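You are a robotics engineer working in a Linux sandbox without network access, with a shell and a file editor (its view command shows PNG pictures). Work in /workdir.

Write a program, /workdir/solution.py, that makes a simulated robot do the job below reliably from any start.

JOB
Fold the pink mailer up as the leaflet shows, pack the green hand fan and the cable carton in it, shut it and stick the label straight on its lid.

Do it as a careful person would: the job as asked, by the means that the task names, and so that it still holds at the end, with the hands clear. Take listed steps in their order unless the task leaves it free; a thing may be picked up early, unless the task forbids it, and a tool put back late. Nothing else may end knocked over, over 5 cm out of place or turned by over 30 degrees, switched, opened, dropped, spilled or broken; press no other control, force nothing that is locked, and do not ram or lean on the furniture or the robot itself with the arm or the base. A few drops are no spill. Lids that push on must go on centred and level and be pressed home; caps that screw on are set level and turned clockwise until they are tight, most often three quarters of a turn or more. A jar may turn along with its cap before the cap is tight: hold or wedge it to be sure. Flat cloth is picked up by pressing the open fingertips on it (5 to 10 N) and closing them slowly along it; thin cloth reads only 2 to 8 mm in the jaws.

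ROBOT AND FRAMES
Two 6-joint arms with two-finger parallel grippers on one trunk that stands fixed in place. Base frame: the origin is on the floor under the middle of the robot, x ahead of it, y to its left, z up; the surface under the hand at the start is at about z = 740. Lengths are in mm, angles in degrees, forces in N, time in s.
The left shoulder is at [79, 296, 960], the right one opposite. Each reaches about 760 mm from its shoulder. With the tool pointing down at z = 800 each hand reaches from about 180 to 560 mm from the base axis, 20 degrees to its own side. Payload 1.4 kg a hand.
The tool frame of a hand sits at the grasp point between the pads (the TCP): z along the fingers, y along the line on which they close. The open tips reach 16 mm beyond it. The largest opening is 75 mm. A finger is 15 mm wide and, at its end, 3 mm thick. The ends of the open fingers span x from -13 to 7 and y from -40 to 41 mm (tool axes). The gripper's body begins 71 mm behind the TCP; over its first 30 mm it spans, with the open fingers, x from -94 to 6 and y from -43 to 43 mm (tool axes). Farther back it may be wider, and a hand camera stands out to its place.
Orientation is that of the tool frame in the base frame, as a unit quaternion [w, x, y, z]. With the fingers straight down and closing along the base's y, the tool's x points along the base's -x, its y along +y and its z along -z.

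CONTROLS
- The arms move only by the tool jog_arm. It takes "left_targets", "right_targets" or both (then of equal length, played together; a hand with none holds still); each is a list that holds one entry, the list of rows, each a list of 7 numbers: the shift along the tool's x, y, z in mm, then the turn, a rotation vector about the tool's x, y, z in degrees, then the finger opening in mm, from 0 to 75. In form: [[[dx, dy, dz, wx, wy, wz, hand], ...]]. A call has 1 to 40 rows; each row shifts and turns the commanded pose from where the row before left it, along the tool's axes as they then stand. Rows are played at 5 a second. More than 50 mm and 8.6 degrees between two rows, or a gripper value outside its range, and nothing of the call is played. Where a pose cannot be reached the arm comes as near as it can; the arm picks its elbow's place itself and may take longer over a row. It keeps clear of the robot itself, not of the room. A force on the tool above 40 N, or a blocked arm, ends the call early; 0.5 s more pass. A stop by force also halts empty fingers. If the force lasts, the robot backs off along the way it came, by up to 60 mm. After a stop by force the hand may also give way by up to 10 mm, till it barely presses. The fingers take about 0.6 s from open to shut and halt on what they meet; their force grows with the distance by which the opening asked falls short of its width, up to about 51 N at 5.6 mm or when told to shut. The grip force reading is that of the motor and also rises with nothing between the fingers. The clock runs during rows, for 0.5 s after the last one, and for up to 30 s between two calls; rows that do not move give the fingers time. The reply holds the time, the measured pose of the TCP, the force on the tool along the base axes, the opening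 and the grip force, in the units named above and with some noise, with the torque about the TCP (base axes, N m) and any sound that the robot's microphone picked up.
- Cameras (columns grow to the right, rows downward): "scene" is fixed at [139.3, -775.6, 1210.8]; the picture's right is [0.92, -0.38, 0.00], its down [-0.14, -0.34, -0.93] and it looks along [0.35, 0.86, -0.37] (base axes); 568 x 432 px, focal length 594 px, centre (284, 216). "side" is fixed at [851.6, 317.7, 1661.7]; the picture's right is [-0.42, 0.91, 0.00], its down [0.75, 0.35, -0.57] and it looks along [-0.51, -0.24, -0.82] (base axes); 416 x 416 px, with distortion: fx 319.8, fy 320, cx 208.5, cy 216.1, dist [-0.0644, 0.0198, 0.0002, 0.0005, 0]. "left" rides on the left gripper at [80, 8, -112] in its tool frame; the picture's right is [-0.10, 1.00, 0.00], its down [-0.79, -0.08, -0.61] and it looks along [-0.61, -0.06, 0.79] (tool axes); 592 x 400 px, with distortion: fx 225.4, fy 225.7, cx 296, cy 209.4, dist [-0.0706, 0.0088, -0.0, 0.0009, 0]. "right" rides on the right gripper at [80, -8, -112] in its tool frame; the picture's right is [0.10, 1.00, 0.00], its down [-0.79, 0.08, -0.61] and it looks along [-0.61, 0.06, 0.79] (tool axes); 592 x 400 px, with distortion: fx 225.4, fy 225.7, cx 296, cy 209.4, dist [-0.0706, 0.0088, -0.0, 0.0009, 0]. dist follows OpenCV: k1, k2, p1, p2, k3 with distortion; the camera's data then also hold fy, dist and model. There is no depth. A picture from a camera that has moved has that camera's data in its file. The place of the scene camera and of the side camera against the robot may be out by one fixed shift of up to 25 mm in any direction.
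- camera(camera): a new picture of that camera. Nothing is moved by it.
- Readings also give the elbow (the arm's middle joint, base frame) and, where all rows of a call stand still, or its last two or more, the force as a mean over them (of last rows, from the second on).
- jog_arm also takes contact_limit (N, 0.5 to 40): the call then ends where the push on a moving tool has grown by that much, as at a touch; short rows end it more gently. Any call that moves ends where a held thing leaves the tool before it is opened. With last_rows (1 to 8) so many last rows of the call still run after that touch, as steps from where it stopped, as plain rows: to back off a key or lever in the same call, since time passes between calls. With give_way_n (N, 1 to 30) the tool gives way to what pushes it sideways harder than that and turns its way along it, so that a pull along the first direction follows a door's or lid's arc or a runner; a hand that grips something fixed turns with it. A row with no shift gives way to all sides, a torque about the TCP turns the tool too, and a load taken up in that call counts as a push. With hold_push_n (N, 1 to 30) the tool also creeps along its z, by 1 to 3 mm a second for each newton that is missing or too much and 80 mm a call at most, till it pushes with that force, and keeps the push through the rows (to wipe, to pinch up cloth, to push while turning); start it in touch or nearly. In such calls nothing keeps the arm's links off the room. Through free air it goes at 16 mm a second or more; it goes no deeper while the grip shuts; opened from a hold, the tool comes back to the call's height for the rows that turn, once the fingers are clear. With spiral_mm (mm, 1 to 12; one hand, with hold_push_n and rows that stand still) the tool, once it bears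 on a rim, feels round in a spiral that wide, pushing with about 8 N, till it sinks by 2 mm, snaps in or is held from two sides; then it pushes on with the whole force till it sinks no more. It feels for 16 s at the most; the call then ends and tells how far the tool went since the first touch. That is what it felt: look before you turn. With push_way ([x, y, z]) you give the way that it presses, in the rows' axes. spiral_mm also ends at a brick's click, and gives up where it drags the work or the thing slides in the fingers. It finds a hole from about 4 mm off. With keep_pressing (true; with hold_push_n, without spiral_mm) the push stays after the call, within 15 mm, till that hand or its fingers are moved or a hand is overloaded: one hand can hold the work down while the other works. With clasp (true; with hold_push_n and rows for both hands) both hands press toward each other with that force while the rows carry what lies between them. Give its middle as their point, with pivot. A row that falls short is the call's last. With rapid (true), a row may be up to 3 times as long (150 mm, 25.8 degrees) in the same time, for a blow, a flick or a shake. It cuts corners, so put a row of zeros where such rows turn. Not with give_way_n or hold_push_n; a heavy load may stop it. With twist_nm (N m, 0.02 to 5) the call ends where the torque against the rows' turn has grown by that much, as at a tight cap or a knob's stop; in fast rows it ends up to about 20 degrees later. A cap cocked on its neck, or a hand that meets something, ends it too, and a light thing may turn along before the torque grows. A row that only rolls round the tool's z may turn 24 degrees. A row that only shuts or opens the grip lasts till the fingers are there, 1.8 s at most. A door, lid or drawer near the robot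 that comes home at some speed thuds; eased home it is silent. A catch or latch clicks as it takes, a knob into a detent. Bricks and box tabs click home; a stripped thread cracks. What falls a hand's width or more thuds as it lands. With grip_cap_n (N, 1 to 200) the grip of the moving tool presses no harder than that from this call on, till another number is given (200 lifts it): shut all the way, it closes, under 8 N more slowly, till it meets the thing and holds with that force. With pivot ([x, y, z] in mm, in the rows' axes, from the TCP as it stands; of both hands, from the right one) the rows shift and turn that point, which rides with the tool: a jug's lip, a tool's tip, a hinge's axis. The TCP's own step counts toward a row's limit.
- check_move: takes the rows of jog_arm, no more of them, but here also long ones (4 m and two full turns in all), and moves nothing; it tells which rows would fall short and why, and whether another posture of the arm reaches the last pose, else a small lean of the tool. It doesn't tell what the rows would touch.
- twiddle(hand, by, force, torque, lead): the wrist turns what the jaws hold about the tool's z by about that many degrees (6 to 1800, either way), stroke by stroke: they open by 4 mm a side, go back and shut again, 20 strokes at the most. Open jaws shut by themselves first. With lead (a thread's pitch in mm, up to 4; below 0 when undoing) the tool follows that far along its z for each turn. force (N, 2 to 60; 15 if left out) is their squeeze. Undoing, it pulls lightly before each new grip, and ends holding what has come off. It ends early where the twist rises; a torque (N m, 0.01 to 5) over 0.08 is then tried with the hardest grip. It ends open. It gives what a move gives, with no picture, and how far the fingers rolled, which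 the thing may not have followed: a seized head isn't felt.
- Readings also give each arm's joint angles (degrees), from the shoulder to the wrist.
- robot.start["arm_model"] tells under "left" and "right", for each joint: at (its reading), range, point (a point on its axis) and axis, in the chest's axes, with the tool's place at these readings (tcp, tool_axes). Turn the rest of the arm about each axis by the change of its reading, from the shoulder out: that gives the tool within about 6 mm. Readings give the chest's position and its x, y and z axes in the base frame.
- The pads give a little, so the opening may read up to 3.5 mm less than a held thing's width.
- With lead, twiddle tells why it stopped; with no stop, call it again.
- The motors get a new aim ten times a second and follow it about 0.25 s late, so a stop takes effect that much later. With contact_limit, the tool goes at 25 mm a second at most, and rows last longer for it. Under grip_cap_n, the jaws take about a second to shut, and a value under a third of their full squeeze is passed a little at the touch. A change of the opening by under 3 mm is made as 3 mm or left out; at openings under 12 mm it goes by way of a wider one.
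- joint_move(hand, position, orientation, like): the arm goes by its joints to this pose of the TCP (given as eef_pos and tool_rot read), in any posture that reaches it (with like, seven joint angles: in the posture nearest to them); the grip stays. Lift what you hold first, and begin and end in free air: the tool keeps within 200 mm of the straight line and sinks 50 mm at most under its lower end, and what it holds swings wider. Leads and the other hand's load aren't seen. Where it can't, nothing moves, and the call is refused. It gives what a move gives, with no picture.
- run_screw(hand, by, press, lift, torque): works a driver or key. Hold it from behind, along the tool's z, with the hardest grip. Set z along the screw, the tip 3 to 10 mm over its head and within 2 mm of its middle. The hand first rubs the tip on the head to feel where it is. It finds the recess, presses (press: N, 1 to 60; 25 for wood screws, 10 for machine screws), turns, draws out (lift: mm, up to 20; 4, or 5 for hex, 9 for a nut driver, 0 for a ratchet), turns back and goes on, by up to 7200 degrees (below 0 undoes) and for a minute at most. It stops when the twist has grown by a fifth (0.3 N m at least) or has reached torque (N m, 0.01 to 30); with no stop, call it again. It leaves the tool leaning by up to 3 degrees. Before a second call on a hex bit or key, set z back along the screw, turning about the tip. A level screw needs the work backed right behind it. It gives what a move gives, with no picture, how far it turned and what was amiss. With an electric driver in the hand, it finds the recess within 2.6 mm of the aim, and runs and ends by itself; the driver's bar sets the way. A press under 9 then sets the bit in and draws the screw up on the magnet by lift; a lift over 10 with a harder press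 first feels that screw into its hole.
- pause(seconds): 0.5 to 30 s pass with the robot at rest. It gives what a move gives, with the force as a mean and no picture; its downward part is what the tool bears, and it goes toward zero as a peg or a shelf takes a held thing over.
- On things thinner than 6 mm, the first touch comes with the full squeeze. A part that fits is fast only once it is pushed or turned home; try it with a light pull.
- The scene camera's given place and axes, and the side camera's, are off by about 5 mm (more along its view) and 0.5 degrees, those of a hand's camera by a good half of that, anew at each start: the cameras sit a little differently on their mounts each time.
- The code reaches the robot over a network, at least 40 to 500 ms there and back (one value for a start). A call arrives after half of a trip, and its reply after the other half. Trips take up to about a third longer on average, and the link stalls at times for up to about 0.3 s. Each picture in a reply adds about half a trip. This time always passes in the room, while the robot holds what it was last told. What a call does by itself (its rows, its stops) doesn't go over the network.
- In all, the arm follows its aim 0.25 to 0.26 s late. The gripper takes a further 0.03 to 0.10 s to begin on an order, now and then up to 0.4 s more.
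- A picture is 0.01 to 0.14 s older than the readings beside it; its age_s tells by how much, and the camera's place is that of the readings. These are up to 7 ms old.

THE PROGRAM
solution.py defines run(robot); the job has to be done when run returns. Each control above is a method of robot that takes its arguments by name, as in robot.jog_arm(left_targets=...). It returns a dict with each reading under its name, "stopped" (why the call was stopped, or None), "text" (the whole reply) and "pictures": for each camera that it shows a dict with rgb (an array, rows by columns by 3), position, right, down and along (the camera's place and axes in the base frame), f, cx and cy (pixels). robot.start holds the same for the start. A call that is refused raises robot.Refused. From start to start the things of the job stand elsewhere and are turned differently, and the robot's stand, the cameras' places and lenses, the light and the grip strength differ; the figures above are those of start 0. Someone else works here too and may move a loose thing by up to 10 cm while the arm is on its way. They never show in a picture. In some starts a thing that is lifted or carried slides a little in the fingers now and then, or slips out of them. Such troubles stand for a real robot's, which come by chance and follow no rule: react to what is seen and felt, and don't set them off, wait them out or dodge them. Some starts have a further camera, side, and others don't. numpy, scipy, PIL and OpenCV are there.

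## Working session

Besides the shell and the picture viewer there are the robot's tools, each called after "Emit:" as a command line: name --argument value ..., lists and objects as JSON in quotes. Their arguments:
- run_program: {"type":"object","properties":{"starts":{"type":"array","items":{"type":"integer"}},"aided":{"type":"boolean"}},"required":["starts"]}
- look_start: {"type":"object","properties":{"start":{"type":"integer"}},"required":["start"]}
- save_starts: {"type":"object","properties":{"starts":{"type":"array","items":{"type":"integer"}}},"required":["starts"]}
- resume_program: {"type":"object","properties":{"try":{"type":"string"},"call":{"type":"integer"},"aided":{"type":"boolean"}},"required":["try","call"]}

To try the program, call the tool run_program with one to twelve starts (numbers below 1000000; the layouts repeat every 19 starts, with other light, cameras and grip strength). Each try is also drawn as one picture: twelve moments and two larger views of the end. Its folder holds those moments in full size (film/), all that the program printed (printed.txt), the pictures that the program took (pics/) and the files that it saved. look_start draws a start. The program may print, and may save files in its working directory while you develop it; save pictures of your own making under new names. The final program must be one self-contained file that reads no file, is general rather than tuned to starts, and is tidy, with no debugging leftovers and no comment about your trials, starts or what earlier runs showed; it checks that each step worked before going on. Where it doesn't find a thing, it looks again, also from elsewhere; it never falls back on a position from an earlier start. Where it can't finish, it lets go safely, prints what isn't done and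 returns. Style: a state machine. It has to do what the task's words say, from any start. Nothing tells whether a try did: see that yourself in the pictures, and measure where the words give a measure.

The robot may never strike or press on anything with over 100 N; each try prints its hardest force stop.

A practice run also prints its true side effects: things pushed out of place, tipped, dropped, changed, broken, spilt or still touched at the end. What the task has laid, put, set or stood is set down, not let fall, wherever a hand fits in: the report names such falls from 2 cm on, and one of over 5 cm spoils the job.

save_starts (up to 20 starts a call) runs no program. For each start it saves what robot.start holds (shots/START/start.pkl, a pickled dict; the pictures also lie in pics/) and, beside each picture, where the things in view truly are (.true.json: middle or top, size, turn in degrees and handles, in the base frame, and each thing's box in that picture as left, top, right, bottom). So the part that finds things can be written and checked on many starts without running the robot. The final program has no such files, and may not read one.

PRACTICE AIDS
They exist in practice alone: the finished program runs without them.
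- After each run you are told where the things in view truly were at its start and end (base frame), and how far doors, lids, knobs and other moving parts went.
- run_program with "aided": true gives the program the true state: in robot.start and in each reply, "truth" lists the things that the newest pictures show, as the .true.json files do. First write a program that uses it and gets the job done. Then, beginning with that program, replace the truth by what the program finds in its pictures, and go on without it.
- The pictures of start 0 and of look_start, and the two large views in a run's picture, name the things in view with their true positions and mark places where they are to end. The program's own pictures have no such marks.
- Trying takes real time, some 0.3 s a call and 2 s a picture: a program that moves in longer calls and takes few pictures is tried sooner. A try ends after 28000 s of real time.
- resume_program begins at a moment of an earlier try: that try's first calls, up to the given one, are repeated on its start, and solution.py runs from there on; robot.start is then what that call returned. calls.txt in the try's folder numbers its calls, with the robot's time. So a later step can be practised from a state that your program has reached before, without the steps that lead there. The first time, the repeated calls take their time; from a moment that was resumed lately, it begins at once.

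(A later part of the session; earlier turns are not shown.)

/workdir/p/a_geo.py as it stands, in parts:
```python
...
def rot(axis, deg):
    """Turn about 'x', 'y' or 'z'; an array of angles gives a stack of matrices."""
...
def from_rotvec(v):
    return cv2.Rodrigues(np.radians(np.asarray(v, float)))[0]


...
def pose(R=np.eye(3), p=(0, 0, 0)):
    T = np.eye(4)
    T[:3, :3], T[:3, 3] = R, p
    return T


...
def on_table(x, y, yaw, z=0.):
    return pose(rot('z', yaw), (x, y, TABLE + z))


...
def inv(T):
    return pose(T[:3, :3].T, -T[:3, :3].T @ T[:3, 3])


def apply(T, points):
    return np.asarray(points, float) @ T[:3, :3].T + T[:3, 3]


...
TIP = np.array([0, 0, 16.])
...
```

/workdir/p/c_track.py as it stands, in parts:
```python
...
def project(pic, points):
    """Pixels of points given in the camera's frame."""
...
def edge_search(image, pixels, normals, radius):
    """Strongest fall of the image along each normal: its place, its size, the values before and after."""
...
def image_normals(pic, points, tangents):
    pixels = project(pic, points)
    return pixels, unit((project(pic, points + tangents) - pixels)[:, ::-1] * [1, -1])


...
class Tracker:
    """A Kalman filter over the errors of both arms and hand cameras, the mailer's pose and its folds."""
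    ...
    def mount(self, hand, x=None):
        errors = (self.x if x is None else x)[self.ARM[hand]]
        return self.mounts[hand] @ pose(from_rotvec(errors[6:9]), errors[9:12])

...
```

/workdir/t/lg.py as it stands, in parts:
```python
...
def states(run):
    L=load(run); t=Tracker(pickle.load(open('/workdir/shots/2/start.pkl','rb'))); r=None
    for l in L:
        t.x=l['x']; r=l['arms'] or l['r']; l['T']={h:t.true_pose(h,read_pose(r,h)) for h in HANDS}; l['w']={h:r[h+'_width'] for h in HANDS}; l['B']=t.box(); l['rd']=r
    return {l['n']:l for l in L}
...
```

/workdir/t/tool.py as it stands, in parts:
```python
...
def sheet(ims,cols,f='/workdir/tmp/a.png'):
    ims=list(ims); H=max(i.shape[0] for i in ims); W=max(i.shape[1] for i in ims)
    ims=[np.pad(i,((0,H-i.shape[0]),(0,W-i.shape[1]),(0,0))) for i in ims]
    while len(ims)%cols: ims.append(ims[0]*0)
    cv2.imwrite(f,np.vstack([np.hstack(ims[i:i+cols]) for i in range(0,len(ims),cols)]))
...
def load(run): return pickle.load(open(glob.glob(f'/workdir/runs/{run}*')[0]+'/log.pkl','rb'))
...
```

```bash
cd /workdir && cat p/c_track.py p/d_plan.py; cat t/tool.py; cat t/lg.py; cat t/dry.py
```

```text
# ---------------------------------------------------------------- pictures

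def camera_pose(pic):
    U, _, V = np.linalg.svd(np.array([pic['right'], pic['down'], pic['along']]).T)
    return pose(U @ V, pic['position'])


def project(pic, points):
    """Pixels of points given in the camera's frame."""
    z = np.maximum(points[..., 2], 1e-3)
    x, y = np.clip(points[..., 0] / z, -2.2, 2.2), np.clip(points[..., 1] / z, -2.2, 2.2)
    if 'dist' in pic:
        k1, k2, p1, p2, k3 = pic['dist']
        r2 = x * x + y * y
        f = 1 + k1 * r2 + k2 * r2 ** 2 + k3 * r2 ** 3
        x, y = x * f + 2 * p1 * x * y + p2 * (r2 + 2 * x * x), y * f + p1 * (r2 + 2 * y * y) + 2 * p2 * x * y
    return np.stack([pic['f'] * x + pic['cx'], pic.get('fy', pic['f']) * y + pic['cy']], -1)


def pinkness(rgb):
    return rgb[..., 0].astype(np.float32) - rgb[..., 1]


def edge_search(image, pixels, normals, radius):
    """Strongest fall of the image along each normal: its place, its size, the values before and after."""
    steps = np.arange(-radius - 3, radius + 3.1, .25)
    line = pixels[:, None] + steps[None, :, None] * normals[:, None]
    values = map_coordinates(image, [line[..., 1], line[..., 0]], order=1, cval=np.nan)
    fall = np.nan_to_num(values[:, :-8] - values[:, 8:])
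    best = fall[:, 8:-8].argmax(1) + 8
    rows = np.arange(len(best))
    near = best[:, None] + np.arange(-5, 6)
    weight = np.maximum(fall[rows[:, None], near] - .4 * fall[rows, best][:, None], 0) + 1e-9
    offset = (steps[4:-4][near] * weight).sum(1) / weight.sum(1)
    return pixels + offset[:, None] * normals, fall[rows, best], values[rows, best - 4], values[rows, best + 12]


def image_normals(pic, points, tangents):
    pixels = project(pic, points)
    return pixels, unit((project(pic, points + tangents) - pixels)[:, ::-1] * [1, -1])


def outline_samples():
    """Points along every panel's outline: place, outward normal, panel number, whether on a fold."""
    samples = []
    for number, (name, panel) in enumerate(PANELS.items()):
        edges = np.roll(panel.outline, -1, 0) - panel.outline
        sense = np.sign((panel.outline[:, 0] * edges[:, 1] - panel.outline[:, 1] * edges[:, 0]).sum())
        for k, (corner, edge) in enumerate(zip(panel.outline, edges)):
            length = norm(edge)
            if length > 6 and not (name.endswith('inner') and k in (3, 7)):
                normal = [*unit([edge[1], -edge[0]]) * sense, 0]
                samples += [([*corner + t * edge, CARD / 2], normal, number, k in panel.folds)
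                            for t in np.linspace(3 / length, 1 - 3 / length, max(1, int(length / 4.5)))]
    return [np.array(column) for column in zip(*samples)]


EDGE_POINTS, EDGE_NORMALS, EDGE_PANELS, EDGE_IS_FOLD = outline_samples()
FINGER_OUTLINE = np.array([[-45.1, 0, -41.2], [-10.3, 0, 10.1], [6.8, 0, 13.2], [6.8, 2.25, 13.2],
                           [7.2, 6.65, -13.7], [7.8, 23.1, -55]])


def finger_samples(width):
    """Points and tangents on the fingers' outline as the hand camera sees it."""
    points, tangents = [], []
    for s in (1, -1):
        for k, parts in ((0, np.linspace(.35, .9, 6 * (width > 20))), (2, [.5, .5]),
                         (3, np.linspace(.12, .85, 7)), (4, np.linspace(.08, .85, 12))):
            edge = FINGER_OUTLINE[k + 1] - FINGER_OUTLINE[k]
            points += [(FINGER_OUTLINE[k] + t * edge + [0, width / 2, 0]) * [1, s, 1] for t in parts]
            tangents += [unit(edge) * [s, 1, s]] * len(parts)
    return np.array(points), np.array(tangents)


def twist(A, B):
    D = B @ inv(A)
    return np.r_[cv2.Rodrigues(D[:3, :3])[0].ravel(), D[:3, 3]]


def blank_template(yaw, step):
    image = np.zeros((int(720 / step),) * 2, np.uint8)
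    for panel in PANELS.values():
        corners = (panel.outline @ rot('z', yaw)[:2, :2].T)[:, ::-1] + 360
        cv2.fillPoly(image, [np.int32(corners / step * 16)], 1, shift=4)
    return image.astype(np.float32)


def find_blank(pic, camera, step=4.):
    """x, y and yaw of the flat blank."""
    pink = pinkness(pic['rgb'])
    X, Y = np.meshgrid(np.arange(-200, 1000, step), np.arange(-700, 700, step), indexing='ij')
    points = apply(inv(camera), np.stack([X, Y, np.full_like(X, TABLE + CARD)], -1))
    pixels = project(pic, points).astype(np.float32)
    votes = cv2.remap((pink > 18).astype(np.float32) - (pink < -12), pixels[..., 0], pixels[..., 1], cv2.INTER_LINEAR)
    votes *= (np.exp(-norm(points) / 250) * (points[..., 2] > 30)).astype(np.float32)
    found = []
    for yaw in np.arange(-45, 46, 3.):
        match = cv2.matchTemplate(votes, blank_template(yaw, step), cv2.TM_CCORR)
        i = np.unravel_index(match.argmax(), match.shape)
        found.append((match[i], X[i] + 360, Y[i] + 360, yaw))
    return np.array(max(found)[1:])


class Tracker:
    """A Kalman filter over the errors of both arms and hand cameras, the mailer's pose and its folds."""
    ARM = {'left': slice(0, 21), 'right': slice(21, 42)}
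    BOX = slice(42, 48)
    FOLDS = slice(48, 48 + len(HINGES))

    def __init__(self, start):
        self.x = np.zeros(self.FOLDS.stop)
        spread = np.full(len(self.x), 1e-3)
        for part in self.ARM.values():
            self.x[part][17:] = .04, .1, .6, 1.05
            spread[part] = (1.5, 1.5, 1.5, 3, 3, 2.5,  # joint offsets
                            .25, .25, .25, 2, 2, 4,  # camera mount
                            8, 8, 4, .7, .7,  # shift and tilt of the arm's foot
                            .04, .06, .25, .3)  # sag per N m
        self.P = np.diag(spread ** 2)
        self.mounts = {h: inv(read_pose(start, h)) @ camera_pose(start['pictures'][h]) for h in HANDS}

    def index(self, hinge):
        return self.FOLDS.start + HINGES.index(hinge)

    def loosen(self, i, spread, value=None):
        self.P[i, :] = self.P[:, i] = 0
        self.P[i, i] = spread ** 2
        if value is not None:
            self.x[i] = value

    def box(self, x=None):
        b = (self.x if x is None else x)[self.BOX]
        return on_table(*b[:4]) @ pose(from_rotvec([b[4], b[5], 0]))

    def angles(self, x=None):
        return dict(zip(HINGES, (self.x if x is None else x)[self.FOLDS]))

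    @staticmethod
    def foot(hand, errors):
        R = from_rotvec([*errors[15:17], 0])
        return pose(R, shoulder(hand) - R @ shoulder(hand) + errors[12:15])

    def true_pose(self, hand, reading, x=None):
        errors = (self.x if x is None else x)[self.ARM[hand]]
        q = ik(hand, reading)
        return self.foot(hand, errors) @ fk(hand, q + errors[:6] + np.r_[0, errors[17:], 0] * gravity_torque(hand, q))

    def command(self, hand, T):
        """The reading at which the tool is truly at T."""
        errors = self.x[self.ARM[hand]]
        q = ik(hand, inv(self.foot(hand, errors)) @ T) - errors[:6]
        sag = np.r_[0, errors[17:], 0]
        return fk(hand, q - sag * gravity_torque(hand, q - sag * gravity_torque(hand, q)))

    def mount(self, hand, x=None):
        errors = (self.x if x is None else x)[self.ARM[hand]]
        return self.mounts[hand] @ pose(from_rotvec(errors[6:9]), errors[9:12])

    def camera(self, hand, reading):
        return self.true_pose(hand, reading) @ self.mount(hand)

    def update(self, hand, reading, width, pic, radii=(10, 7, 5, 3, 3), guess=None):
        n = len(self.x)
        pink, dark = pinkness(pic['rgb']), -pic['rgb'].astype(np.float32).mean(2)
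        information = np.zeros((n + 6, n + 6))
        information[:n, :n] = np.linalg.inv(self.P)
        information[n:, n:] = np.diag(np.array([.12, .12, .12, .7, .7, .5]) ** -2)
        prior = np.r_[self.x, np.zeros(6)]
        z = prior.copy()
        if guess is not None:
            z[self.BOX][:3] = guess

        def camera(z):
            T = self.true_pose(hand, reading, z)
            return pose(from_rotvec(z[n:n + 3]) @ T[:3, :3], T[:3, 3] + z[n + 3:]) @ self.mount(hand, z)

        def twists(f, indices):
            J, T = np.zeros((6, n + 6)), f(z)
            for i in indices:
                J[:, i] = twist(T, f(z + .01 * (np.arange(n + 6) == i))) / .01
            return J

        def wrenches(C, points, normals):
            pixels = project(pic, apply(inv(C), points))
            g = np.stack([((project(pic, apply(inv(C), points + .1 * e)) - pixels) * normals).sum(1) / .1
                          for e in np.eye(3)], 1)
            return np.c_[np.cross(points, g), g]

        own = np.arange(n)[self.ARM[hand]]
        by_camera = twists(camera, np.r_[own, n:n + 6])
        by_mount = twists(lambda z: self.mount(hand, z), own[6:12])
        for radius in radii:
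            C, poses = camera(z), panel_poses(self.box(z), self.angles(z))
            T = np.array(list(poses.values()))[EDGE_PANELS]
            points = np.einsum('nij,nj->ni', T[:, :3, :3], EDGE_POINTS) + T[:, :3, 3]
            outward, up = np.einsum('nij,nj->ni', T[:, :3, :3], EDGE_NORMALS), T[:, :3, 2]
            points += up * np.sign(((C[:3, 3] - points) * up).sum(1))[:, None] * CARD / 2
            seen = apply(inv(C), points)
            pixels, normals = image_normals(pic, seen, np.cross(outward, up) @ C[:3, :3])
            normals *= np.sign(((project(pic, apply(inv(C), points + outward)) - pixels) * normals).sum(1))[:, None]
            found, fall, before, after = edge_search(pink, pixels, normals, radius)
            good = (fall > 25) & (after < -8) & (before > 18) & (seen[:, 2] > 20) & ~EDGE_IS_FOLD
            W = wrenches(C, points[good], normals[good])
            error = ((pixels - found) * normals).sum(1)[good]
            J = W @ (twists(self.box, np.arange(n)[self.BOX]) - by_camera)
            for hinge in HINGES:
                axis = poses[hinge][:3, :3] @ PANELS[hinge].axis
                turn = np.radians(np.r_[axis, np.cross(apply(poses[hinge], PANELS[hinge].hinge), axis)])
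                J[:, self.index(hinge)] = W @ turn * np.array([hinge in lineage(p) for p in PANELS])[EDGE_PANELS[good]]
            sigma = np.full(len(error), max(.8, radius / 4))
            used = good.sum()

            points, tangents = finger_samples(width)
            M = self.mount(hand, z)
            pixels, normals = image_normals(pic, apply(inv(M), points), tangents @ M[:3, :3])
            found, fall, _, _ = edge_search(dark, pixels, normals, min(radius, 8))
            beyond = found + 2.5 * normals
            good = (fall > 30) & (map_coordinates(pink, beyond.T[::-1], order=1) > 18)
            error = np.r_[error, ((pixels - found) * normals).sum(1)[good]]
            J = np.r_[J, -wrenches(M, points[good], normals[good]) @ by_mount]
            sigma = np.r_[sigma, np.full(good.sum(), max(.6, radius / 4))]

            step = np.zeros(n + 6)
            for _ in range(4):
                weight = 1 / (sigma ** 2 + (error + J @ step) ** 2)
                hessian = J.T @ (J * weight[:, None]) + information
                step = -np.linalg.solve(hessian, J.T @ (error * weight) + information @ (z - prior))
            z = z + step
        self.x, self.P = z[:n], np.linalg.inv(hessian)[:n, :n]
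        return used, np.median(np.abs(error + J @ step)) if len(error) else 9.


# ---------------------------------------------------------------- clearance and free paths

class Block(NamedTuple):
    """A box-shaped obstacle: the pose of its middle and half its size."""
    pose: np.ndarray
    half: np.ndarray


def block(T, low, high):
    low, high = np.array(low, float), np.array(high, float)
    return Block(T @ shift(*(low + high) / 2), (high - low) / 2)


FURNITURE = [block(EYE, (-500, -1500, 0), (1500, 1500, TABLE)),
             block(EYE, (-200, -450, 790), (150, 450, 850)),
             block(EYE, (20, 260, 850), (100, 340, 990)),
             block(EYE, (20, -340, 850), (100, -260, 990)),
             block(EYE, (-100, -35, 850), (0, 35, 1800))]

# Balls (x, y, z, radius) that fill one finger, the tool, and the links by their joint's number.
FINGER_BALLS = np.array([(3, 1, 12, 4), (-5, 1, 11, 4), (2, 1, 3, 5), (-11, 1, 3, 5), (1, 1, -8, 6),
                         (-20, 1, -8, 6), (0, 3, -20, 8), (-15, 3, -20, 8), (-31, 3, -21, 8),
                         (-2, 6, -35, 10), (-25, 6, -35, 10), (-47, 6, -36, 10), (-6, 11, -52, 14),
                         (-31, 11, -52, 14), (-56, 11, -53, 14), (-81, 11, -58, 14)], float)
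TOOL_BALLS = np.array([(x, y, -70, 15) for x in (-82, -57, -31, -6) for y in (-33, -11, 11, 33)]
                      + [(-44, 0, z, 31) for z in (-105, -130, -155, -180)]
                      + [(x, 0, -121, 8) for x in (0, 15, 30, 45, 60)]
                      + [(87, y, -121, 18) for y in (-9, 9)], float)
LINK_BALLS = {2: np.array([(-60, 0, z, 38) for z in (40, 85, 130, 175, 215)], float),
              3: np.array([(-50, 0, 74, 34), (-80, 0, 74, 34), (0, -14, 0, 36), (0, 14, 0, 36),
                           (-42, 0, 42, 27)], float)}
NO_LOAD = np.zeros((0, 4))


def arm_balls(hand, Q, grip, load=NO_LOAD):
    """Centres (posture, ball, 3) and radii of the balls that fill an arm and what it holds."""
    joints = chain(hand, np.atleast_2d(Q))
    finger = FINGER_BALLS + [0, grip / 2, 0, 0]
    tool = np.vstack([finger, finger * [1, -1, 1, 1], TOOL_BALLS, load]) + [*WRIST_TO_TCP, 0]
    parts = {5: tool, **LINK_BALLS}
    centres = [joints[j][0][:, None] + balls[:, :3] @ joints[j][2].transpose(0, 2, 1)
               for j, balls in parts.items()]
    return np.concatenate(centres, 1), np.concatenate([balls[:, 3] for balls in parts.values()])


def mailer_blocks(base, angles):
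    blocks = []
    for name, T in panel_poses(base, angles).items():
        outline = PANELS[name].outline
        parts = [outline[[0, 2, -1]], outline[3:7]] if name.endswith('wing') else [outline]
        blocks += [block(T, (*part.min(0), 0), (*part.max(0), CARD)) for part in parts]
    return blocks


def clearances(centres, radii, blocks, other=None):
    """Distance (posture, obstacle) from the balls to each block and, last, to the other arm's balls."""
    gaps = []
    for b in blocks:
        d = np.abs((centres - b.pose[:3, 3]) @ b.pose[:3, :3]) - b.half
        gaps.append((norm(np.maximum(d, 0)) + np.minimum(d.max(-1), 0) - radii).min(-1))
    if other is not None:
        theirs = other[0][0]
        square = (centres ** 2).sum(-1)[..., None] + (theirs ** 2).sum(-1) - 2 * centres @ theirs.T
        gaps.append((np.sqrt(np.abs(square)) - radii[:, None] - other[1]).min((1, 2)))
    return np.stack(gaps, -1)


def find_path(hand, start, goal, gaps, margin=18.):
    """Postures that lead from start to goal; gaps(postures) gives their clearances."""
    def marks(Q):
        p, _, R = chain(hand, np.atleast_2d(Q))[-1]
        return np.hstack([p + R @ (WRIST_TO_TCP + v) for v in (TIP, (87, 0, -121), (-44, 0, -190))]) / 3 ** .5

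    ends = np.array([start, goal])
    end_marks, end_gaps = marks(ends), gaps(ends)

    def free(Q):
        away = norm(marks(Q)[:, None] - end_marks)
        needed = np.minimum(margin, (end_gaps - 2 + .2 * away[..., None]).min(1))
< truncated lines 313-380 >
...2,)), boxv((-68,7),(0,18),(-42,))+boxv((-95,7),(0,25),(-52,-60))]
PARTS={'rail':(5,boxv((-95,7),(-46,46),(-57,-82))),'barrel':(5,cyl((-44,0,-82),(-44,0,-195),29)),'boom':(5,boxv((-15,80),(-5,5),(-116,-126))),'cam':(5,[np.array(v)@rot('y',38)+[87,0,-121] for v in boxv((-12,12),(-20,20),(-12,12))]),
 'yawm':(3,cyl((-35,0,74.4),(-97,0,74.4),30)),'pitch':(3,cyl((0,-35,0),(0,35,0),32)+boxv((-60,-30),(-25,25),(60,))),'fore':(2,cyl((-60,0,40),(-60,0,215),36))}
PP={k:hullpts(v,9 if j==5 else 14) for k,(j,v) in PARTS.items()}; FP=[hullpts(v,s) for v,s in zip(FING,(4,6,8))]
def arm_parts(h,T,w,verts=False):
    q=ik(h,T); ch=chain(h,q); Tq=fk(h,q); D=T@inv(Tq); out={}
    for k,(j,v) in PARTS.items(): out[k]=apply(D@(Tq if j==5 else pose(ch[j][2],ch[j][0])),v if verts else PP[k])
    for s in (1,-1):
        for i in range(3): out[f'f{"+" if s>0 else "-"}{i}']=apply(T,(np.array(FING[i] if verts else FP[i])+[0,w/2,0])*[1,s,1])
    return out
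def box_dist(P,lo,hi):
    d=np.maximum(np.array(lo)-P,P-np.array(hi)); return norm(np.maximum(d,0))+np.minimum(d.max(1),0)
def seg_dist(P,a,b):
    t=np.clip((P-a)@(b-a)/((b-a)@(b-a)),0,1); return norm(P-a-t[:,None]*(b-a))
def body_gap(h,T,w):
    P=arm_parts(h,T,w); ch=chain(h,ik(h,T)); V=np.vstack([v for k,v in P.items() if k!='fore']); sh=shoulder(h)
    return min(min((box_dist(v,(-200,-450,790),(150,450,850)).min(),k) for k,v in P.items()),(seg_dist(V,sh-[0,0,110],sh).min()-40,'foot'),(seg_dist(V,ch[1][0],ch[2][0]).min()-35,'upper'))
def pair_dist(A,B):
    kb=list(B); t=cKDTree(np.vstack([B[k] for k in kb])); ib=np.repeat(np.arange(len(kb)),[len(B[k]) for k in kb]); best=(99,'','')
    for k,P in A.items():
        d,i=t.query(P,distance_upper_bound=99); j=d.argmin()
        if d[j]<best[0]: best=(d[j],k,kb[ib[i[j]]])
    return best
def poly_dist(poly,p):
    a=poly[None]; e=np.roll(poly,-1,0)[None]-a; d=p[:,None]-a
    t=np.clip((d*e).sum(2)/(e*e).sum(2),0,1); return norm(d-t[...,None]*e).min(1)*~inside(poly,p)
def panel_clear(parts,B,ang,skip=(),far=30):
    "skip: panels that the fingers may touch"
    ks=[k for k in parts if k!='fore']; P=np.vstack([parts[k] for k in ks]); ib=np.repeat(np.arange(len(ks)),[len(parts[k]) for k in ks]); fin=np.array([k[:2] in('f+','f-') for k in ks])[ib]
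    best=(far,'','')
    for n,T in panel_poses(B,ang).items():
        Q=(P-T[:3,3])@T[:3,:3]; po=PANELS[n].outline; m=(np.abs(Q[:,2]-1.5)<best[0]+2)&(Q[:,:2]>po.min(0)-best[0]).all(1)&(Q[:,:2]<po.max(0)+best[0]).all(1)
        if SHORT.get(n,n) in skip: m&=~fin
        if m.any():
            d=np.hypot(poly_dist(po,Q[m,:2]),np.maximum(np.abs(Q[m,2]-1.5)-1.5,0)); i=d.argmin()
            if d[i]<best[0]: best=(d[i],ks[ib[m][i]],SHORT.get(n,n))
    return best
def check(w,ang,skip=(),xs=(390,),ys=(-100,0,100),other=None):
    "left-hand way in the box frame"
    out={}
    def put(k,v): out[k]=min(out.get(k,v),v)
    for x in xs:
      for i,y in enumerate(ys):
        B=on_table(x,y,0); T=B@w.pose; q=ik('left',T); m=np.minimum(q-JOINT_RANGE[:,0],JOINT_RANGE[:,1]-q); put('lim',(m.min(),f'q{m.argmin()} y{y}'))
        if m.min()<-5: continue
        P=arm_parts('left',T,w.grip)
        put('table',min((V[:,2].min()-740,k) for k,V in P.items() if k[-1]!='0'))
        g=body_gap('left',T,w.grip); put('body',(g[0]-14,g[1]))
        if i in (0,len(ys)-1) and x==xs[0]: put('card',panel_clear(P,B,ang,skip))
        if other is not None and i==len(ys)//2: put('hand',pair_dist(P,arm_parts('right',B@other.mirrored().pose,other.grip)))
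    return out
def fmt(o): return '; '.join(f"{k} {v[0]:.0f} {' '.join(v[1:])}" for k,v in o.items() if v[0]<25)
def worst(o): return min(v[0] for v in o.values())
def faces_of(V):
    V=np.array(V,float); return [V[s] for s in ConvexHull(V).simplices]
def scene(B,ang,hands,extra=()):
    F=[(apply(T,np.c_[PANELS[n].outline,np.full(len(PANELS[n].outline),1.5)]),(170,160,245),True) for n,T in panel_poses(B,ang).items()]
    for h,(T,w) in hands.items():
        for k,V in arm_parts(h,T,w,True).items(): F+=[(f,(200,120,60) if h=='left' else (70,170,70),False) for f in faces_of(V)]
    for V in extra: F+=[(f,(110,110,110),False) for f in faces_of(V)]
    return F
def render(F,B,az,el,c=(0,0,70),size=(400,330),sc=.75):
    d=-np.array([cosd(el)*cosd(az),cosd(el)*sind(az),sind(el)]); r=unit(np.cross(d,[0,0,1])); R=np.c_[r,np.cross(d,r),d]
    W,Hh=size; im=np.full((Hh,W,3),235,np.uint8); Z=np.full((Hh,W),1e9)
    for P,col,edge in F:
        Q=(apply(inv(B),P)-c)@R*sc+[W/2,Hh/2,0]; n=unit(np.cross(Q-Q.mean(0),np.roll(Q,-1,0)-Q.mean(0)).sum(0))
        lo=np.maximum(Q[:,:2].min(0).astype(int)-1,0); hi=np.minimum(Q[:,:2].max(0).astype(int)+2,size)
        if (hi<=lo).any(): continue
        m=np.zeros((hi-lo)[::-1],np.uint8); pts=np.int32((Q[:,:2]-lo)*16); cv2.fillPoly(m,[pts],1,shift=4)
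        if edge: cv2.polylines(m,[pts],True,2,1,shift=4)
        x,y=np.meshgrid(np.arange(lo[0],hi[0]),np.arange(lo[1],hi[1])); z=np.clip(Q[0,2]-(n[0]*(x-Q[0,0])+n[1]*(y-Q[0,1]))/(n[2] if abs(n[2])>1e-3 else 1e-3),Q[:,2].min(),Q[:,2].max())-(m==2)*.8
        s=np.s_[lo[1]:hi[1],lo[0]:hi[0]]; k=(m>0)&(z<Z[s]); Z[s][k]=z[k]
        im[s][k]=np.array(col)*(.55+.45*abs(n@[.3,.5,.81])); im[s][k&(m==2)]=(40,20,90)
    return im
def sheet(ims,cols,f='/workdir/tmp/a.png'):
    ims=list(ims); H=max(i.shape[0] for i in ims); W=max(i.shape[1] for i in ims)
    ims=[np.pad(i,((0,H-i.shape[0]),(0,W-i.shape[1]),(0,0))) for i in ims]
    while len(ims)%cols: ims.append(ims[0]*0)
    cv2.imwrite(f,np.vstack([np.hstack(ims[i:i+cols]) for i in range(0,len(ims),cols)]))
def draw(states,views,B=None,cols=None,**kw):
    B=on_table(390,0,0) if B is None else B
    sheet([render(scene(B,ang,{h:(B@(w if h=='left' else w.mirrored()).pose,w.grip) for h,w in hands.items()}),B,*v,**kw) for v in views for ang,hands in states],cols or len(states))
def load(run): return pickle.load(open(glob.glob(f'/workdir/runs/{run}*')[0]+'/log.pkl','rb'))
def optimise(f,x0,steps,n=250,seed=0):
    rng=np.random.default_rng(seed); x=np.array(x0,float); best=f(x); s=1.
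    for i in range(n):
        c=x+rng.normal(0,1,len(x))*np.array(steps)*s*(rng.random(len(x))<max(.3,2/len(x))); v=f(c)
        if v>best: x,best=c,v
        s=1-.8*i/n
    return x,best
def aim_of(w,B):
    w=w.moved(B); q=ik('left',w.pose); tq=np.array([ax@np.cross(w.point-o,w.force) for o,ax,_ in chain('left',q)]); q2=q+np.degrees(tq/1000/JOINT_STIFFNESS); T=fk('left',q2)
    return norm(apply(T,TIP)-apply(w.pose,TIP)),joint_margin(q2),body_gap('left',T,w.grip)[0]
def aim_way(w,B,hand='left'):
    w=(w if hand=='left' else w.mirrored()).moved(B); q=ik(hand,w.pose); tq=np.array([ax@np.cross(w.point-o,w.force) for o,ax,_ in chain(hand,q)])
    return fk(hand,q+np.degrees(tq/1000/JOINT_STIFFNESS))
def aim_gap(w,H,B):
    "left way w, right way H: distance of the left command to the right command and to the right true pose"
    L=arm_parts('left',aim_way(w,B),w.grip); drop=lambda P:{k:v for k,v in P.items() if k[:2] not in('f+','f-') and k not in('cam','boom')}
    return min(pair_dist(drop(L),drop(arm_parts('right',T,0))) for T in (aim_way(H,B,'right'),B@H.mirrored().pose))
import itertools
NF=2*len(FINGER_BALLS)
def scores(ways,ang,skip,xs=(365,),ys=(-100,100),other=None,cap=16,tip=0):
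    "ball-model margin of many left-hand ways (box frame)"
    names=[n for n in PANELS for _ in range(2 if n.endswith('wing') else 1)]; out=np.full(len(ways),99.)
    grips=np.array([w.grip for w in ways])
    for x in xs:
      for y in ys:
        B=on_table(x,y,0); Q=np.array([ik('left',B@w.pose) for w in ways]); out=np.minimum(out,joint_margin(Q)); bl=mailer_blocks(B,ang)
        for g in set(grips):
            m=(grips==g)&(out>-5)
            if not m.any(): continue
            C,r=arm_balls('left',Q[m],g); s=clearances(C,r,FURNITURE[1:]).min(1)-12
            low=np.ones(len(r),bool); low[[i+k for i in range(6) for k in (0,NF//2)]]=False
            s=np.minimum(s,clearances(C[:,low],r[low],FURNITURE[:1])[:,0]+3)
            s=np.minimum(s,clearances(C[:,NF:],r[NF:],bl).min(1))
            s=np.minimum(s,clearances(C[:,:NF],r[:NF],[b for b,n in zip(bl,names) if SHORT.get(n,n) not in skip]).min(1)+tip)
            if other is not None:
                o=other.mirrored().moved(B); s=np.minimum(s,clearances(C,r,[],arm_balls('right',ik('right',o.pose),o.grip))[:,0]-14)
            out[m]=np.minimum(out[m],s)
    return np.minimum(out,cap)
def best_path(keys,make,state,grid,lam=.05,keep=500,bonus=lambda k,p:0,**kw):
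    "make(key,params)->way; state(key)->(angles,skip)"
    cand=list(itertools.product(*grid)); prev=None; hist=[]
    for k in keys:
        W=[make(k,p) for p in cand]; s=scores(W,*state(k),**kw); c=(kw.get('cap',16)-s)**2/8-np.array([bonus(k,p) for p in cand]); i=np.argsort(c+np.random.rand(len(c))*1e-3)[:keep]
        quat=Rotation.from_matrix([W[j].pose[:3,:3] for j in i]).as_quat(); cost=c[i]; back=None
        if prev is not None:
            d=2*np.degrees(np.arccos(np.clip(np.abs(quat@prev[0].T),0,1))); tot=prev[1]+lam*d+lam*d*d/30; back=tot.argmin(1); cost=cost+tot.min(1)
        prev=(quat,cost); hist.append((i,back,s))
    j=prev[1].argmin(); out=[]
    for k,(i,back,s) in list(zip(keys,hist))[::-1]:
        out.append((k,*[int(v) for v in cand[i[j]]],'m%.0f'%s[i[j]])); j=back[j] if back is not None else 0
    return out[::-1]
def tip_angle(w,panel,ang,grow=6):
    "least angle (deg) by which the upper finger stands off the panel"
    T=panel_poses(EYE,ang)[panel]; c=np.vstack([(FC2+[0,w.grip/2,0])*[1,s,1] for s in (1,-1)]); Q=apply(inv(T)@w.pose,c); o=PANELS[panel].outline
    m=((Q[:,:2]>o.min(0)-grow)&(Q[:,:2]<o.max(0)+grow)).all(1); d=16-c[:,2]
    return np.degrees(np.arctan2(-Q[m,2],d[m])).min() if m.any() else 45.
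FC2=np.array([(x,y,z) for z in np.arange(4,-57,-6.) for x in np.linspace(7,np.interp(z,[-52,-42,-14,16],[-95,-68,-33,-8]),4) for y in (0,np.interp(z,[-52,-42,-14,16],[25,18,6.6,3]))])
from tool import *
def states(run):
    L=load(run); t=Tracker(pickle.load(open('/workdir/shots/2/start.pkl','rb'))); r=None
    for l in L:
        t.x=l['x']; r=l['arms'] or l['r']; l['T']={h:t.true_pose(h,read_pose(r,h)) for h in HANDS}; l['w']={h:r[h+'_width'] for h in HANDS}; l['B']=t.box(); l['rd']=r
    return {l['n']:l for l in L}
if __name__=='__main__':
    S=states(sys.argv[1]); ns=eval('[%s]'%sys.argv[2])
    if sys.argv[3]=='pic':
        ims=[]
        for n in ns:
            if S[n]['call']=='camera':
                im=list(S[n]['r']['pictures'].values())[0]['rgb'][...,::-1].copy(); cv2.putText(im,str(n),(4,16),0,.6,(0,255,255),2); ims.append(cv2.resize(im,None,fx=float(sys.argv[5]),fy=float(sys.argv[5]),interpolation=cv2.INTER_AREA))
        sheet(ims,int(sys.argv[4]))
    elif sys.argv[3]=='txt':
        for n in ns:
            l=S[n]; print(n,l['call'],'%.1f'%l['rd']['time_s'],*[f"{h[0]}{apply(inv(l['B'])@l['T'][h],TIP).round()}" for h in HANDS],*[f"{SHORT[k]}={v:.0f}" for k,v in l['ang'].items() if abs(v)>2 and k in l['seen']],l['tbox'],l['x'][42:45])
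    else:
        kw=eval('dict(%s)'%sys.argv[4]) if len(sys.argv)>4 else {}; ims=[]
        for v in eval(sys.argv[3]):
            for n in ns:
                l=S[n]; im=render(scene(l['B'],l['ang'],{h:(l['T'][h],l['w'][h]) for h in HANDS},[boxv((50,150),(-450,450),(790,850))]),l['B'],*v,**kw); cv2.putText(im,str(n),(4,14),0,.5,(0,0,0),1); ims.append(im)
        sheet(ims,len(ns))
import sys,pickle,os
sys.path.insert(0,'/workdir/t'); import tool as T, numpy as np, time
g={'__name__':'sol'}; exec(compile(open('/workdir/solution.py').read(),'solution.py','exec'),g); g['DRY']=True; worst={}
class Fake:
    def __init__(s): s.start=pickle.load(open('/workdir/shots/%s/start.pkl'%os.environ.get('S','2'),'rb')); s.t=0
    def __getattr__(s,k):
        def call(**kw):
            j=s.job; r=dict(s.start,stopped=None,text='time: 0',truth=[]); s.t+=.5+.2*max([len(v[0]) for a,v in kw.items() if a.endswith('targets')],default=0); r['time_s']=s.t
            for h in T.HANDS:
                A=s.last.get(h,j.arms.aim[h]); r[h+'_eef_pos']=A[:3,3]; r[h+'_tool_rot']=np.roll(T.Rotation.from_matrix(A[:3,:3]).as_quat(),1); r[h+'_width']=j.arms.grip[h]
            return r
        return call
fake=Fake(); fake.last={}
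init=g['Dev'].__init__
def init2(s,r):
    fake.job=s; r.tbox=r.tbox or [318,-10,741,-2,0]; init(s,r)
g['Dev'].__init__=init2
follow=g['Arms'].follow; play=g['Arms'].play; travel=g['Arms'].travel
def follow2(s,ways,*a,**k):
    f=sys._getframe(1)
    while f.f_code.co_name in('do','follow2'): f=f.f_back
    w=worst.setdefault(f.f_code.co_name,dict(lim=(99,),hand=(99,),plate=(99,),table=(99,)))
    for i in range(min(map(len,ways.values()))):
        for h in ways: s_.true[h]=(ways[h][i].pose,ways[h][i].grip)
        A={h:T.arm_parts(h,*s_.true.get(h,(s.where(h),s.grip[h]))) for h in T.HANDS}; w['hand']=min(w['hand'],T.pair_dist(A['left'],A['right']))
        for h in ways:
            q=T.ik(h,s.aim_for(h,ways[h][i])); w['lim']=min(w['lim'],(T.joint_margin(q),h[0],str(q.round())))
            w['plate']=min(w['plate'],(*T.body_gap(h,s.aim_for(h,ways[h][i]),ways[h][i].grip),h[0]))
            w['table']=min(w['table'],*[(P[:,2].min()-740,h[0],k) for k,P in A[h].items() if k[-1]!='0'])
    for h in ways: fake.last[h]=s.tracker.command(h,ways[h][-1].pose)
    follow(s,ways,*a,**k)
def travel2(s,h,w,*a,**k):
    fake.last.pop(h,0); s_.true.pop(h,0); t=time.time(); travel(s,h,w,*a,**k)
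    if time.time()-t>3: print('slow plan %.0f s'%(time.time()-t),sys._getframe(2).f_code.co_name)
class s_: true={}
g['Arms'].follow=follow2; g['Arms'].travel=travel2
D=g['Dev']; D.look=lambda s,*a,**k:None; D.show=lambda s,*a,**k:None; D.snapshot=lambda s,*a:None
D.edge_height=lambda s,h,e:30*('back' in sys._getframe(1).f_locals)
def after(name,f):
    if not hasattr(D,name): return
    old=getattr(D,name)
    def new(s,*a,**k):
        out=old(s,*a,**k)
        for key,v in f(*a,**k).items():
            if key=='box': s.tracker.x[42:45]=v[0,3],v[1,3],T.yaw_of(v)
            else: s.tracker.x[s.tracker.index(key)]=v
        return out
    setattr(D,name,new)
after('drag',lambda goal,*a,**k:{'box':goal}); after('lift_edge',lambda h,e,top:{e.hinge.replace('left',h):22})
after('raise_wall',lambda w,t:{w:.4*t}); after('crease_back_wall',lambda:{'back':85}); after('crease_front_wall',lambda:{'front':85})
after('bend_flap',lambda h:{f'{h} outer':3,f'{h} top':10}); after('fold_ear',lambda h,w:{f'{h} {w} ear':80}); after('roll_side',lambda h,*a:{f'{h} outer':90,f'{h} top':90,f'{h} inner':90})
after('fold_wing',lambda h:{f'{h} wing':88}); after('bend_tuck',lambda:{'tuck':38}); after('shut_lid',lambda:{'lid':90,'tuck':90})
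try: g['run'](fake); print('dry done, t=%.0f'%fake.t)
finally:
    for t,w in worst.items():
        bad=[f"{k} {v[0]:.0f} {' '.join(v[1:])}" for k,v in w.items() if v[0]<dict(lim=4,hand=15,plate=20,table=4)[k]]
        if bad: print(repr(t),'; '.join(bad))
```

```bash
cd /workdir && cat runs/085_start2/printed.txt; ls runs/085_start2 runs/085_start2/pics | head -70; cat shots/2/pics/*scene.true.json | python3 -c "
import json,sys
d=json.load(sys.stdin)
for t in (d if isinstance(d,list) else d.get('things',d)): 
    print(t)
" | head -40
```

```text
#339 before r[  68 -378   76] e[0 3 1] F[0 0 0] w40 lid=90 box[373, 14, 741, 0, 0]
    {'centre': [503.0, -377.0, 815.0], 'size': [100.0, 100.0, 0.0], 'yaw': -97.0, 'tilt': 0, 'foot_top_z': [814.0, 816.0]}
#344 at r[  96 -383   75] e[-4  2  0] F[0 0 1] w40 lid=90 box[373, 14, 741, 0, 0]
    {'centre': [503.0, -377.0, 815.0], 'size': [100.0, 100.0, 0.0], 'yaw': -97.0, 'tilt': 0, 'foot_top_z': [814.0, 816.0]}
#349 shut r[  98 -383   83] e[-2  1  8] F[-8  3  5] w0 lid=90 box[373, 14, 741, 0, 0]
    {'centre': [503.0, -377.0, 823.0], 'size': [100.0, 100.0, 0.0], 'yaw': -97.0, 'tilt': 0, 'foot_top_z': [814.0, 832.0]}
#354 up20 r[  98 -382   86] e[-1  2 -9] F[ 8 -2 -9] w0 lid=90 box[373, 14, 741, 0, 0]
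    {'centre': [503.0, -377.0, 824.0], 'size': [100.0, 100.0, 0.0], 'yaw': -97.0, 'tilt': 0, 'foot_top_z': [814.0, 834.0]}
#359 up60 r[  71 -378   92] e[-23   6 -43] F[  9  -1 -12] w0 lid=90 box[373, 14, 741, 0, 0]
    {'centre': [473.0, -371.0, 826.0], 'size': [100.0, 100.0, 0.0], 'yaw': -96.0, 'tilt': 0, 'foot_top_z': [814.0, 838.0]}
#364 up110 r[  45 -375  108] e[-50   9 -77] F[  9  -1 -18] w0 lid=90 box[373, 14, 741, 0, 0]
    {'centre': [444.0, -368.0, 837.0], 'size': [100.0, 100.0, 0.0], 'yaw': -95.0, 'tilt': 7, 'foot_top_z': [820.0, 855.0]}
#369 over r[-49 -18 103] e[-16 -18 -47] F[  0  -5 -11] w0 lid=90 box[317, 158, 741, -5, 0]
    {'centre': [352.0, -22.0, 834.0], 'size': [100.0, 100.0, 0.0], 'yaw': -107.0, 'tilt': 11, 'foot_top_z': [816.0, 852.0]}
== end @369 t=755 front=89 back=91 lid=90 tuck=90 Lfe=90? Lbe=90? Lwin=94 Lout=90 Ltop=88 Linn=92 Rfe=90? Rbe=90? Rwin=93? Rout=90 Rtop=83 Rinn=97 box[317, 158, 741, -5, 0]
runs/085_start2:
calls.txt
film
film.png
log.pkl
pics
printed.txt
snaps.pkl
solution.py

runs/085_start2/pics:
394_scene.json
394_scene.png
396_right.json
396_right.png
397_left.json
397_left.png
398_side.json
398_side.png
399_scene.json
399_scene.png
401_right.json
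401_right.png
402_left.json
402_left.png
403_side.json
403_side.png
404_scene.json
404_scene.png
406_right.json
406_right.png
407_left.json
407_left.png
408_side.json
408_side.png
409_scene.json
409_scene.png
411_right.json
411_right.png
412_left.json
412_left.png
413_side.json
413_side.png
414_scene.json
414_scene.png
416_right.json
416_right.png
417_left.json
417_left.png
418_side.json
418_side.png
419_scene.json
419_scene.png
421_right.json
421_right.png
422_left.json
422_left.png
423_side.json
423_side.png
424_scene.json
424_scene.png
426_right.json
426_right.png
427_left.json
427_left.png
428_side.json
428_side.png
429_scene.json
429_scene.png
{'name': 'pink mailer', 'centre': [318.0, -10.0, 741.0], 'size': [226.0, 123.0, 3.0], 'yaw': -92.0, 'tilt': 0, 'foot_top_z': [740.0, 743.0], 'box': [178, 239, 260, 302]}
{'name': 'green hand fan', 'centre': [248.0, 391.0, 761.0], 'size': [92.0, 189.0, 42.0], 'yaw': -166.0, 'tilt': 4, 'foot_top_z': [733.0, 789.0], 'handles': [[239.0, 426.0, 756.0]], 'box': [182, 171, 223, 202]}
{'name': 'pink mailer inside', 'top': [322.0, -10.0, 743.0], 'size': [182.0, 96.0], 'yaw': -92.0}
{'name': 'cable carton', 'centre': [532.0, 304.0, 749.0], 'size': [75.0, 40.0, 18.0], 'yaw': -173.0, 'tilt': 0, 'foot_top_z': [740.0, 758.0], 'box': [305, 190, 341, 205]}
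{'name': 'label', 'centre': [503.0, -377.0, 815.0], 'size': [100.0, 100.0, 0.0], 'yaw': -97.0, 'tilt': 0, 'foot_top_z': [814.0, 816.0], 'box': [335, 331, 439, 391]}
{'name': 'pink mailer left inner wall', 'centre': [325.0, 222.0, 741.0], 'handles': [[326.0, 252.0, 741.0]], 'moves': 'turns', 'axis': [1.0, -0.03, 0.0], 'pivot': [324.0, 186.0, 741.0], 'now': 0.0, 'shut_open': [90.0, 0.0], 'box': [201, 209, 258, 223]}
{'name': 'pink mailer left wall top', 'centre': [324.0, 182.0, 741.0], 'moves': 'turns', 'axis': [1.0, -0.03, 0.0], 'pivot': [324.0, 179.0, 741.0], 'now': 0.0, 'shut_open': [90.0, 0.0], 'box': [200, 222, 258, 224]}
{'name': 'pink mailer left outer wall', 'centre': [322.0, 141.0, 741.0], 'moves': 'turns', 'axis': [1.0, -0.03, 0.0], 'pivot': [321.0, 104.0, 741.0], 'now': 0.0, 'shut_open': [90.0, 0.0], 'box': [194, 224, 260, 240]}
{'name': 'pink mailer left back ear', 'centre': [420.0, 125.0, 741.0], 'handles': [[416.0, 147.0, 741.0]], 'moves': 'turns', 'axis': [1.0, -0.03, 0.0], 'pivot': [421.0, 97.0, 741.0], 'now': 0.0, 'shut_open': [90.0, 0.0], 'box': [261, 227, 298, 240]}
{'name': 'pink mailer right front ear', 'centre': [216.0, -144.0, 741.0], 'handles': [[220.0, -166.0, 741.0]], 'moves': 'turns', 'axis': [-1.0, 0.03, 0.0], 'pivot': [215.0, -116.0, 741.0], 'now': -0.0, 'shut_open': [90.0, 0.0], 'box': [128, 300, 177, 323]}
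{'name': 'pink mailer right outer wall', 'centre': [313.0, -160.0, 741.0], 'moves': 'turns', 'axis': [-1.0, 0.03, 0.0], 'pivot': [315.0, -123.0, 741.0], 'now': -0.0, 'shut_open': [90.0, 0.0], 'box': [170, 300, 260, 331]}
{'name': 'pink mailer left front ear', 'centre': [224.0, 131.0, 741.0], 'handles': [[229.0, 153.0, 741.0]], 'moves': 'turns', 'axis': [1.0, -0.03, 0.0], 'pivot': [222.0, 103.0, 741.0], 'now': -0.0, 'shut_open': [90.0, 0.0], 'box': [156, 228, 196, 241]}
{'name': 'pink mailer front wall', 'centre': [219.0, -7.0, 741.0], 'moves': 'turns', 'axis': [0.03, 1.0, 0.0], 'pivot': [256.0, -8.0, 741.0], 'now': 0.0, 'shut_open': [90.0, 0.0], 'box': [129, 240, 195, 302]}
{'name': 'pink mailer right wall top', 'centre': [312.0, -201.0, 741.0], 'moves': 'turns', 'axis': [-1.0, 0.03, 0.0], 'pivot': [312.0, -198.0, 741.0], 'now': 0.0, 'shut_open': [90.0, 0.0], 'box': [173, 328, 257, 332]}
{'name': 'pink mailer right back ear', 'centre': [412.0, -150.0, 741.0], 'handles': [[407.0, -172.0, 741.0]], 'moves': 'turns', 'axis': [-1.0, 0.03, 0.0], 'pivot': [414.0, -122.0, 741.0], 'now': 0.0, 'shut_open': [90.0, 0.0], 'box': [262, 298, 307, 321]}
{'name': 'pink mailer right inner wall', 'centre': [311.0, -242.0, 741.0], 'handles': [[310.0, -271.0, 741.0]], 'moves': 'turns', 'axis': [-1.0, 0.03, 0.0], 'pivot': [312.0, -205.0, 741.0], 'now': 0.0, 'shut_open': [90.0, 0.0], 'box': [167, 330, 257, 367]}
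```

```bash
cd /workdir && cd t && python3 lg.py 085 "336,341,346,351,356,361" pic 3 0.8; cp ../tmp/a.png ../tmp/b.png;  python3 lg.py 085 "337,342,347,352,357,362,335,345,355" pic 3 0.8; python3 - <<'E'
from tool import *
L=load('085')
for l in L: print(l['n'],l['call'],l['kw'])
E
```

```text
335 jog_arm None
336 camera {'camera': 'right'}
337 camera {'camera': 'left'}
338 camera {'camera': 'side'}
339 camera {'camera': 'scene'}
340 jog_arm None
341 camera {'camera': 'right'}
342 camera {'camera': 'left'}
343 camera {'camera': 'side'}
344 camera {'camera': 'scene'}
345 jog_arm None
346 camera {'camera': 'right'}
347 camera {'camera': 'left'}
348 camera {'camera': 'side'}
349 camera {'camera': 'scene'}
350 jog_arm None
351 camera {'camera': 'right'}
352 camera {'camera': 'left'}
353 camera {'camera': 'side'}
354 camera {'camera': 'scene'}
355 jog_arm None
356 camera {'camera': 'right'}
357 camera {'camera': 'left'}
358 camera {'camera': 'side'}
359 camera {'camera': 'scene'}
360 jog_arm None
361 camera {'camera': 'right'}
362 camera {'camera': 'left'}
363 camera {'camera': 'side'}
364 camera {'camera': 'scene'}
365 jog_arm None
366 camera {'camera': 'right'}
367 camera {'camera': 'left'}
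368 camera {'camera': 'side'}
369 camera {'camera': 'scene'}
```

```bash
cd /workdir/t && python3 - <<'E'
from tool import *
L={l['n']:l for l in load('085')}
ims=[]
for n in (336,341,346,351):
    ims.append(L[n]['r']['pictures']['right']['rgb'][...,::-1].copy())
for n in (339,344,349,354,359,364):
    im=L[n]['r']['pictures']['scene']['rgb'][...,::-1][260:420,250:487]; ims.append(cv2.resize(im,(592,400),interpolation=cv2.INTER_CUBIC))
sheet([cv2.resize(i,None,fx=.8,fy=.8,interpolation=cv2.INTER_AREA) for i in ims[:9]],3)
E
```

```text
(no output)
```

View /workdir/tmp/a.png

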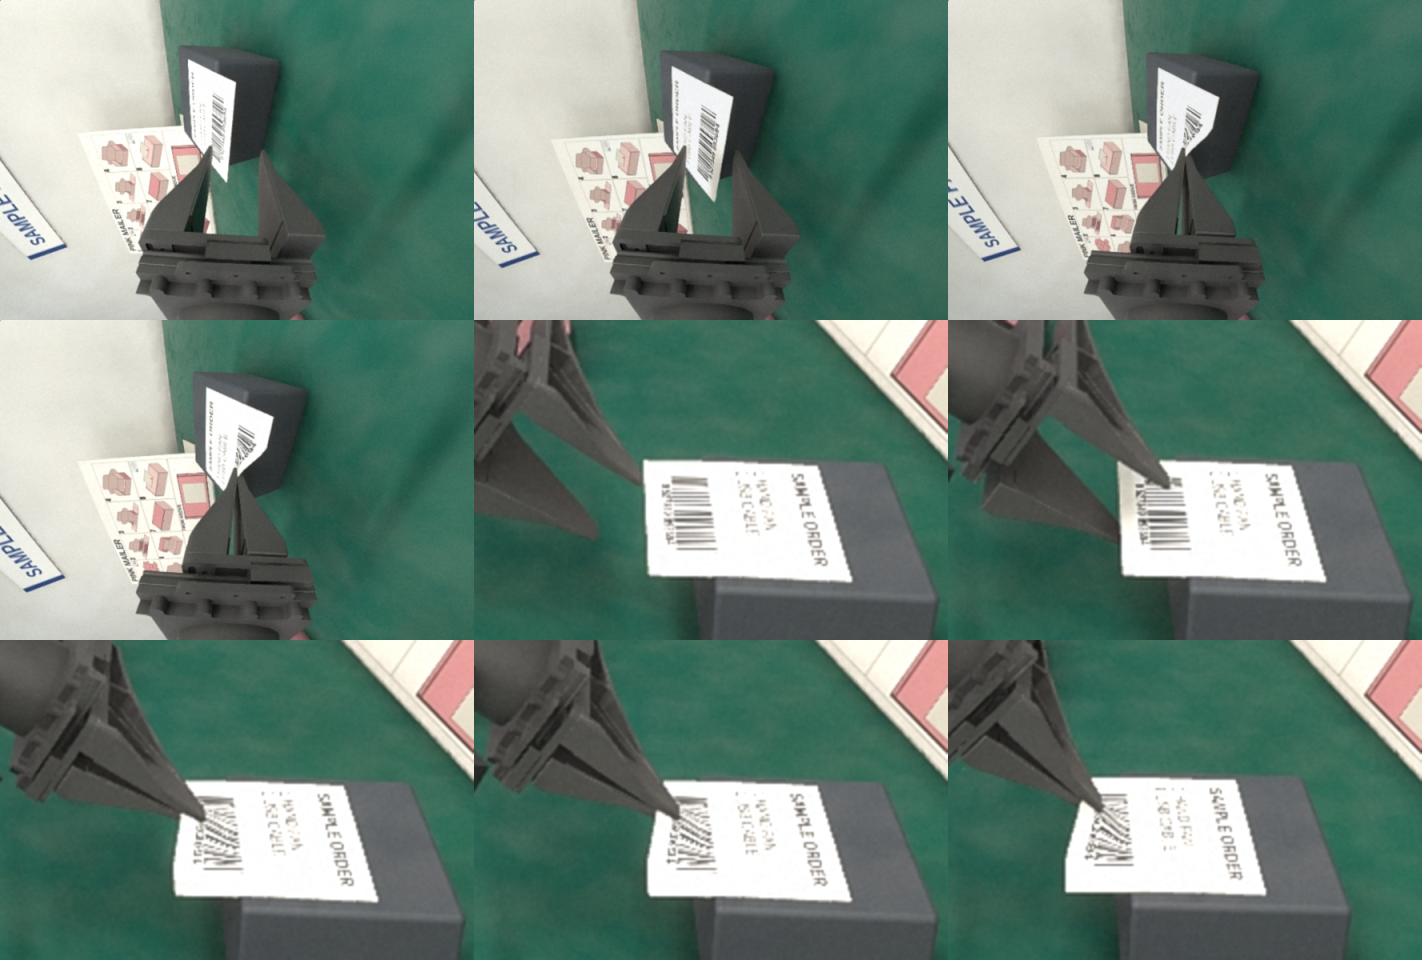

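```bash
cd /workdir/t && cat > o10.py <<'E'
from tool import *
from lg import states
S=states('085'); t=Tracker(pickle.load(open('/workdir/shots/2/start.pkl','rb')))
for n in (336,341):
    l=S[n]; t.x=l['x']; pic=l['r']['pictures']['right']; rgb=pic['rgb'].astype(np.float32)
    C=l['T']['right']@t.mount('right')
    L0=on_table(503-9,-377+3,-7,75)
    # corners by refinement on edges
    from scipy.optimize import least_squares
    def pts(L):
        s=np.linspace(-44,44,16); P=[];N=[]
        for a in range(4):
            R=rot('z',90*a); P+=[R@[50,v,0] for v in s]; N+=[R@[1,0,0]]*len(s)
        return apply(L,P),np.array(N)@L[:3,:3].T
    x=np.zeros(6); mk=lambda x:L0@pose(from_rotvec([x[4],x[5],x[3]]),x[:3])
    white=rgb.min(2)
    for rad in (20,12,6,3,3):
        P,N=pts(mk(x)); px=project(pic,apply(inv(C),P)); T=np.cross(N,[0,0,1]); _,nn=image_normals(pic,apply(inv(C),P),T@C[:3,:3]); nn*=np.sign(((project(pic,apply(inv(C),P+N))-px)*nn).sum(1))[:,None]
        f,fall,b,a=edge_search(white,px,nn,rad); g=(fall>60)&(b>170)&(a<130)
        r=least_squares(lambda x:np.r_[((project(pic,apply(inv(C),pts(mk(x))[0]))-f)*nn).sum(1)[g],x[4:]/1.5],x,loss='cauchy'); x=r.x
    print(n,x,g.sum(),np.median(abs(r.fun)),'tip in label',apply(inv(mk(x))@l['T']['right'],TIP))
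    if n==341:
        for m in (346,351): print(m,apply(inv(mk(x))@S[m]['T']['right'],TIP))
E
python3 o10.py; grep -v "^ *$" ../runs/085_start2/calls.txt | tail -8 | cut -c1-200
```

```text
336 [-2.   0.5 -0.4 -0.6  0.1 -0.3] 59 0.07860789043711168 tip in label [-62.9   2.4   1.6]
341 [-1.7  0.8 -0.8 -0.5  0.2 -0.3] 60 0.16181608195173716 tip in label [-34.3   0.9   0.8]
346 [-32.2   0.6   9. ]
351 [-32.    1.5  12.3]
362 750.2 s camera
363 750.8 s camera
364 751.2 s camera
365 754.9 s jog_arm
366 755.2 s camera
367 755.6 s camera
368 756.0 s camera
369 756.5 s camera
```

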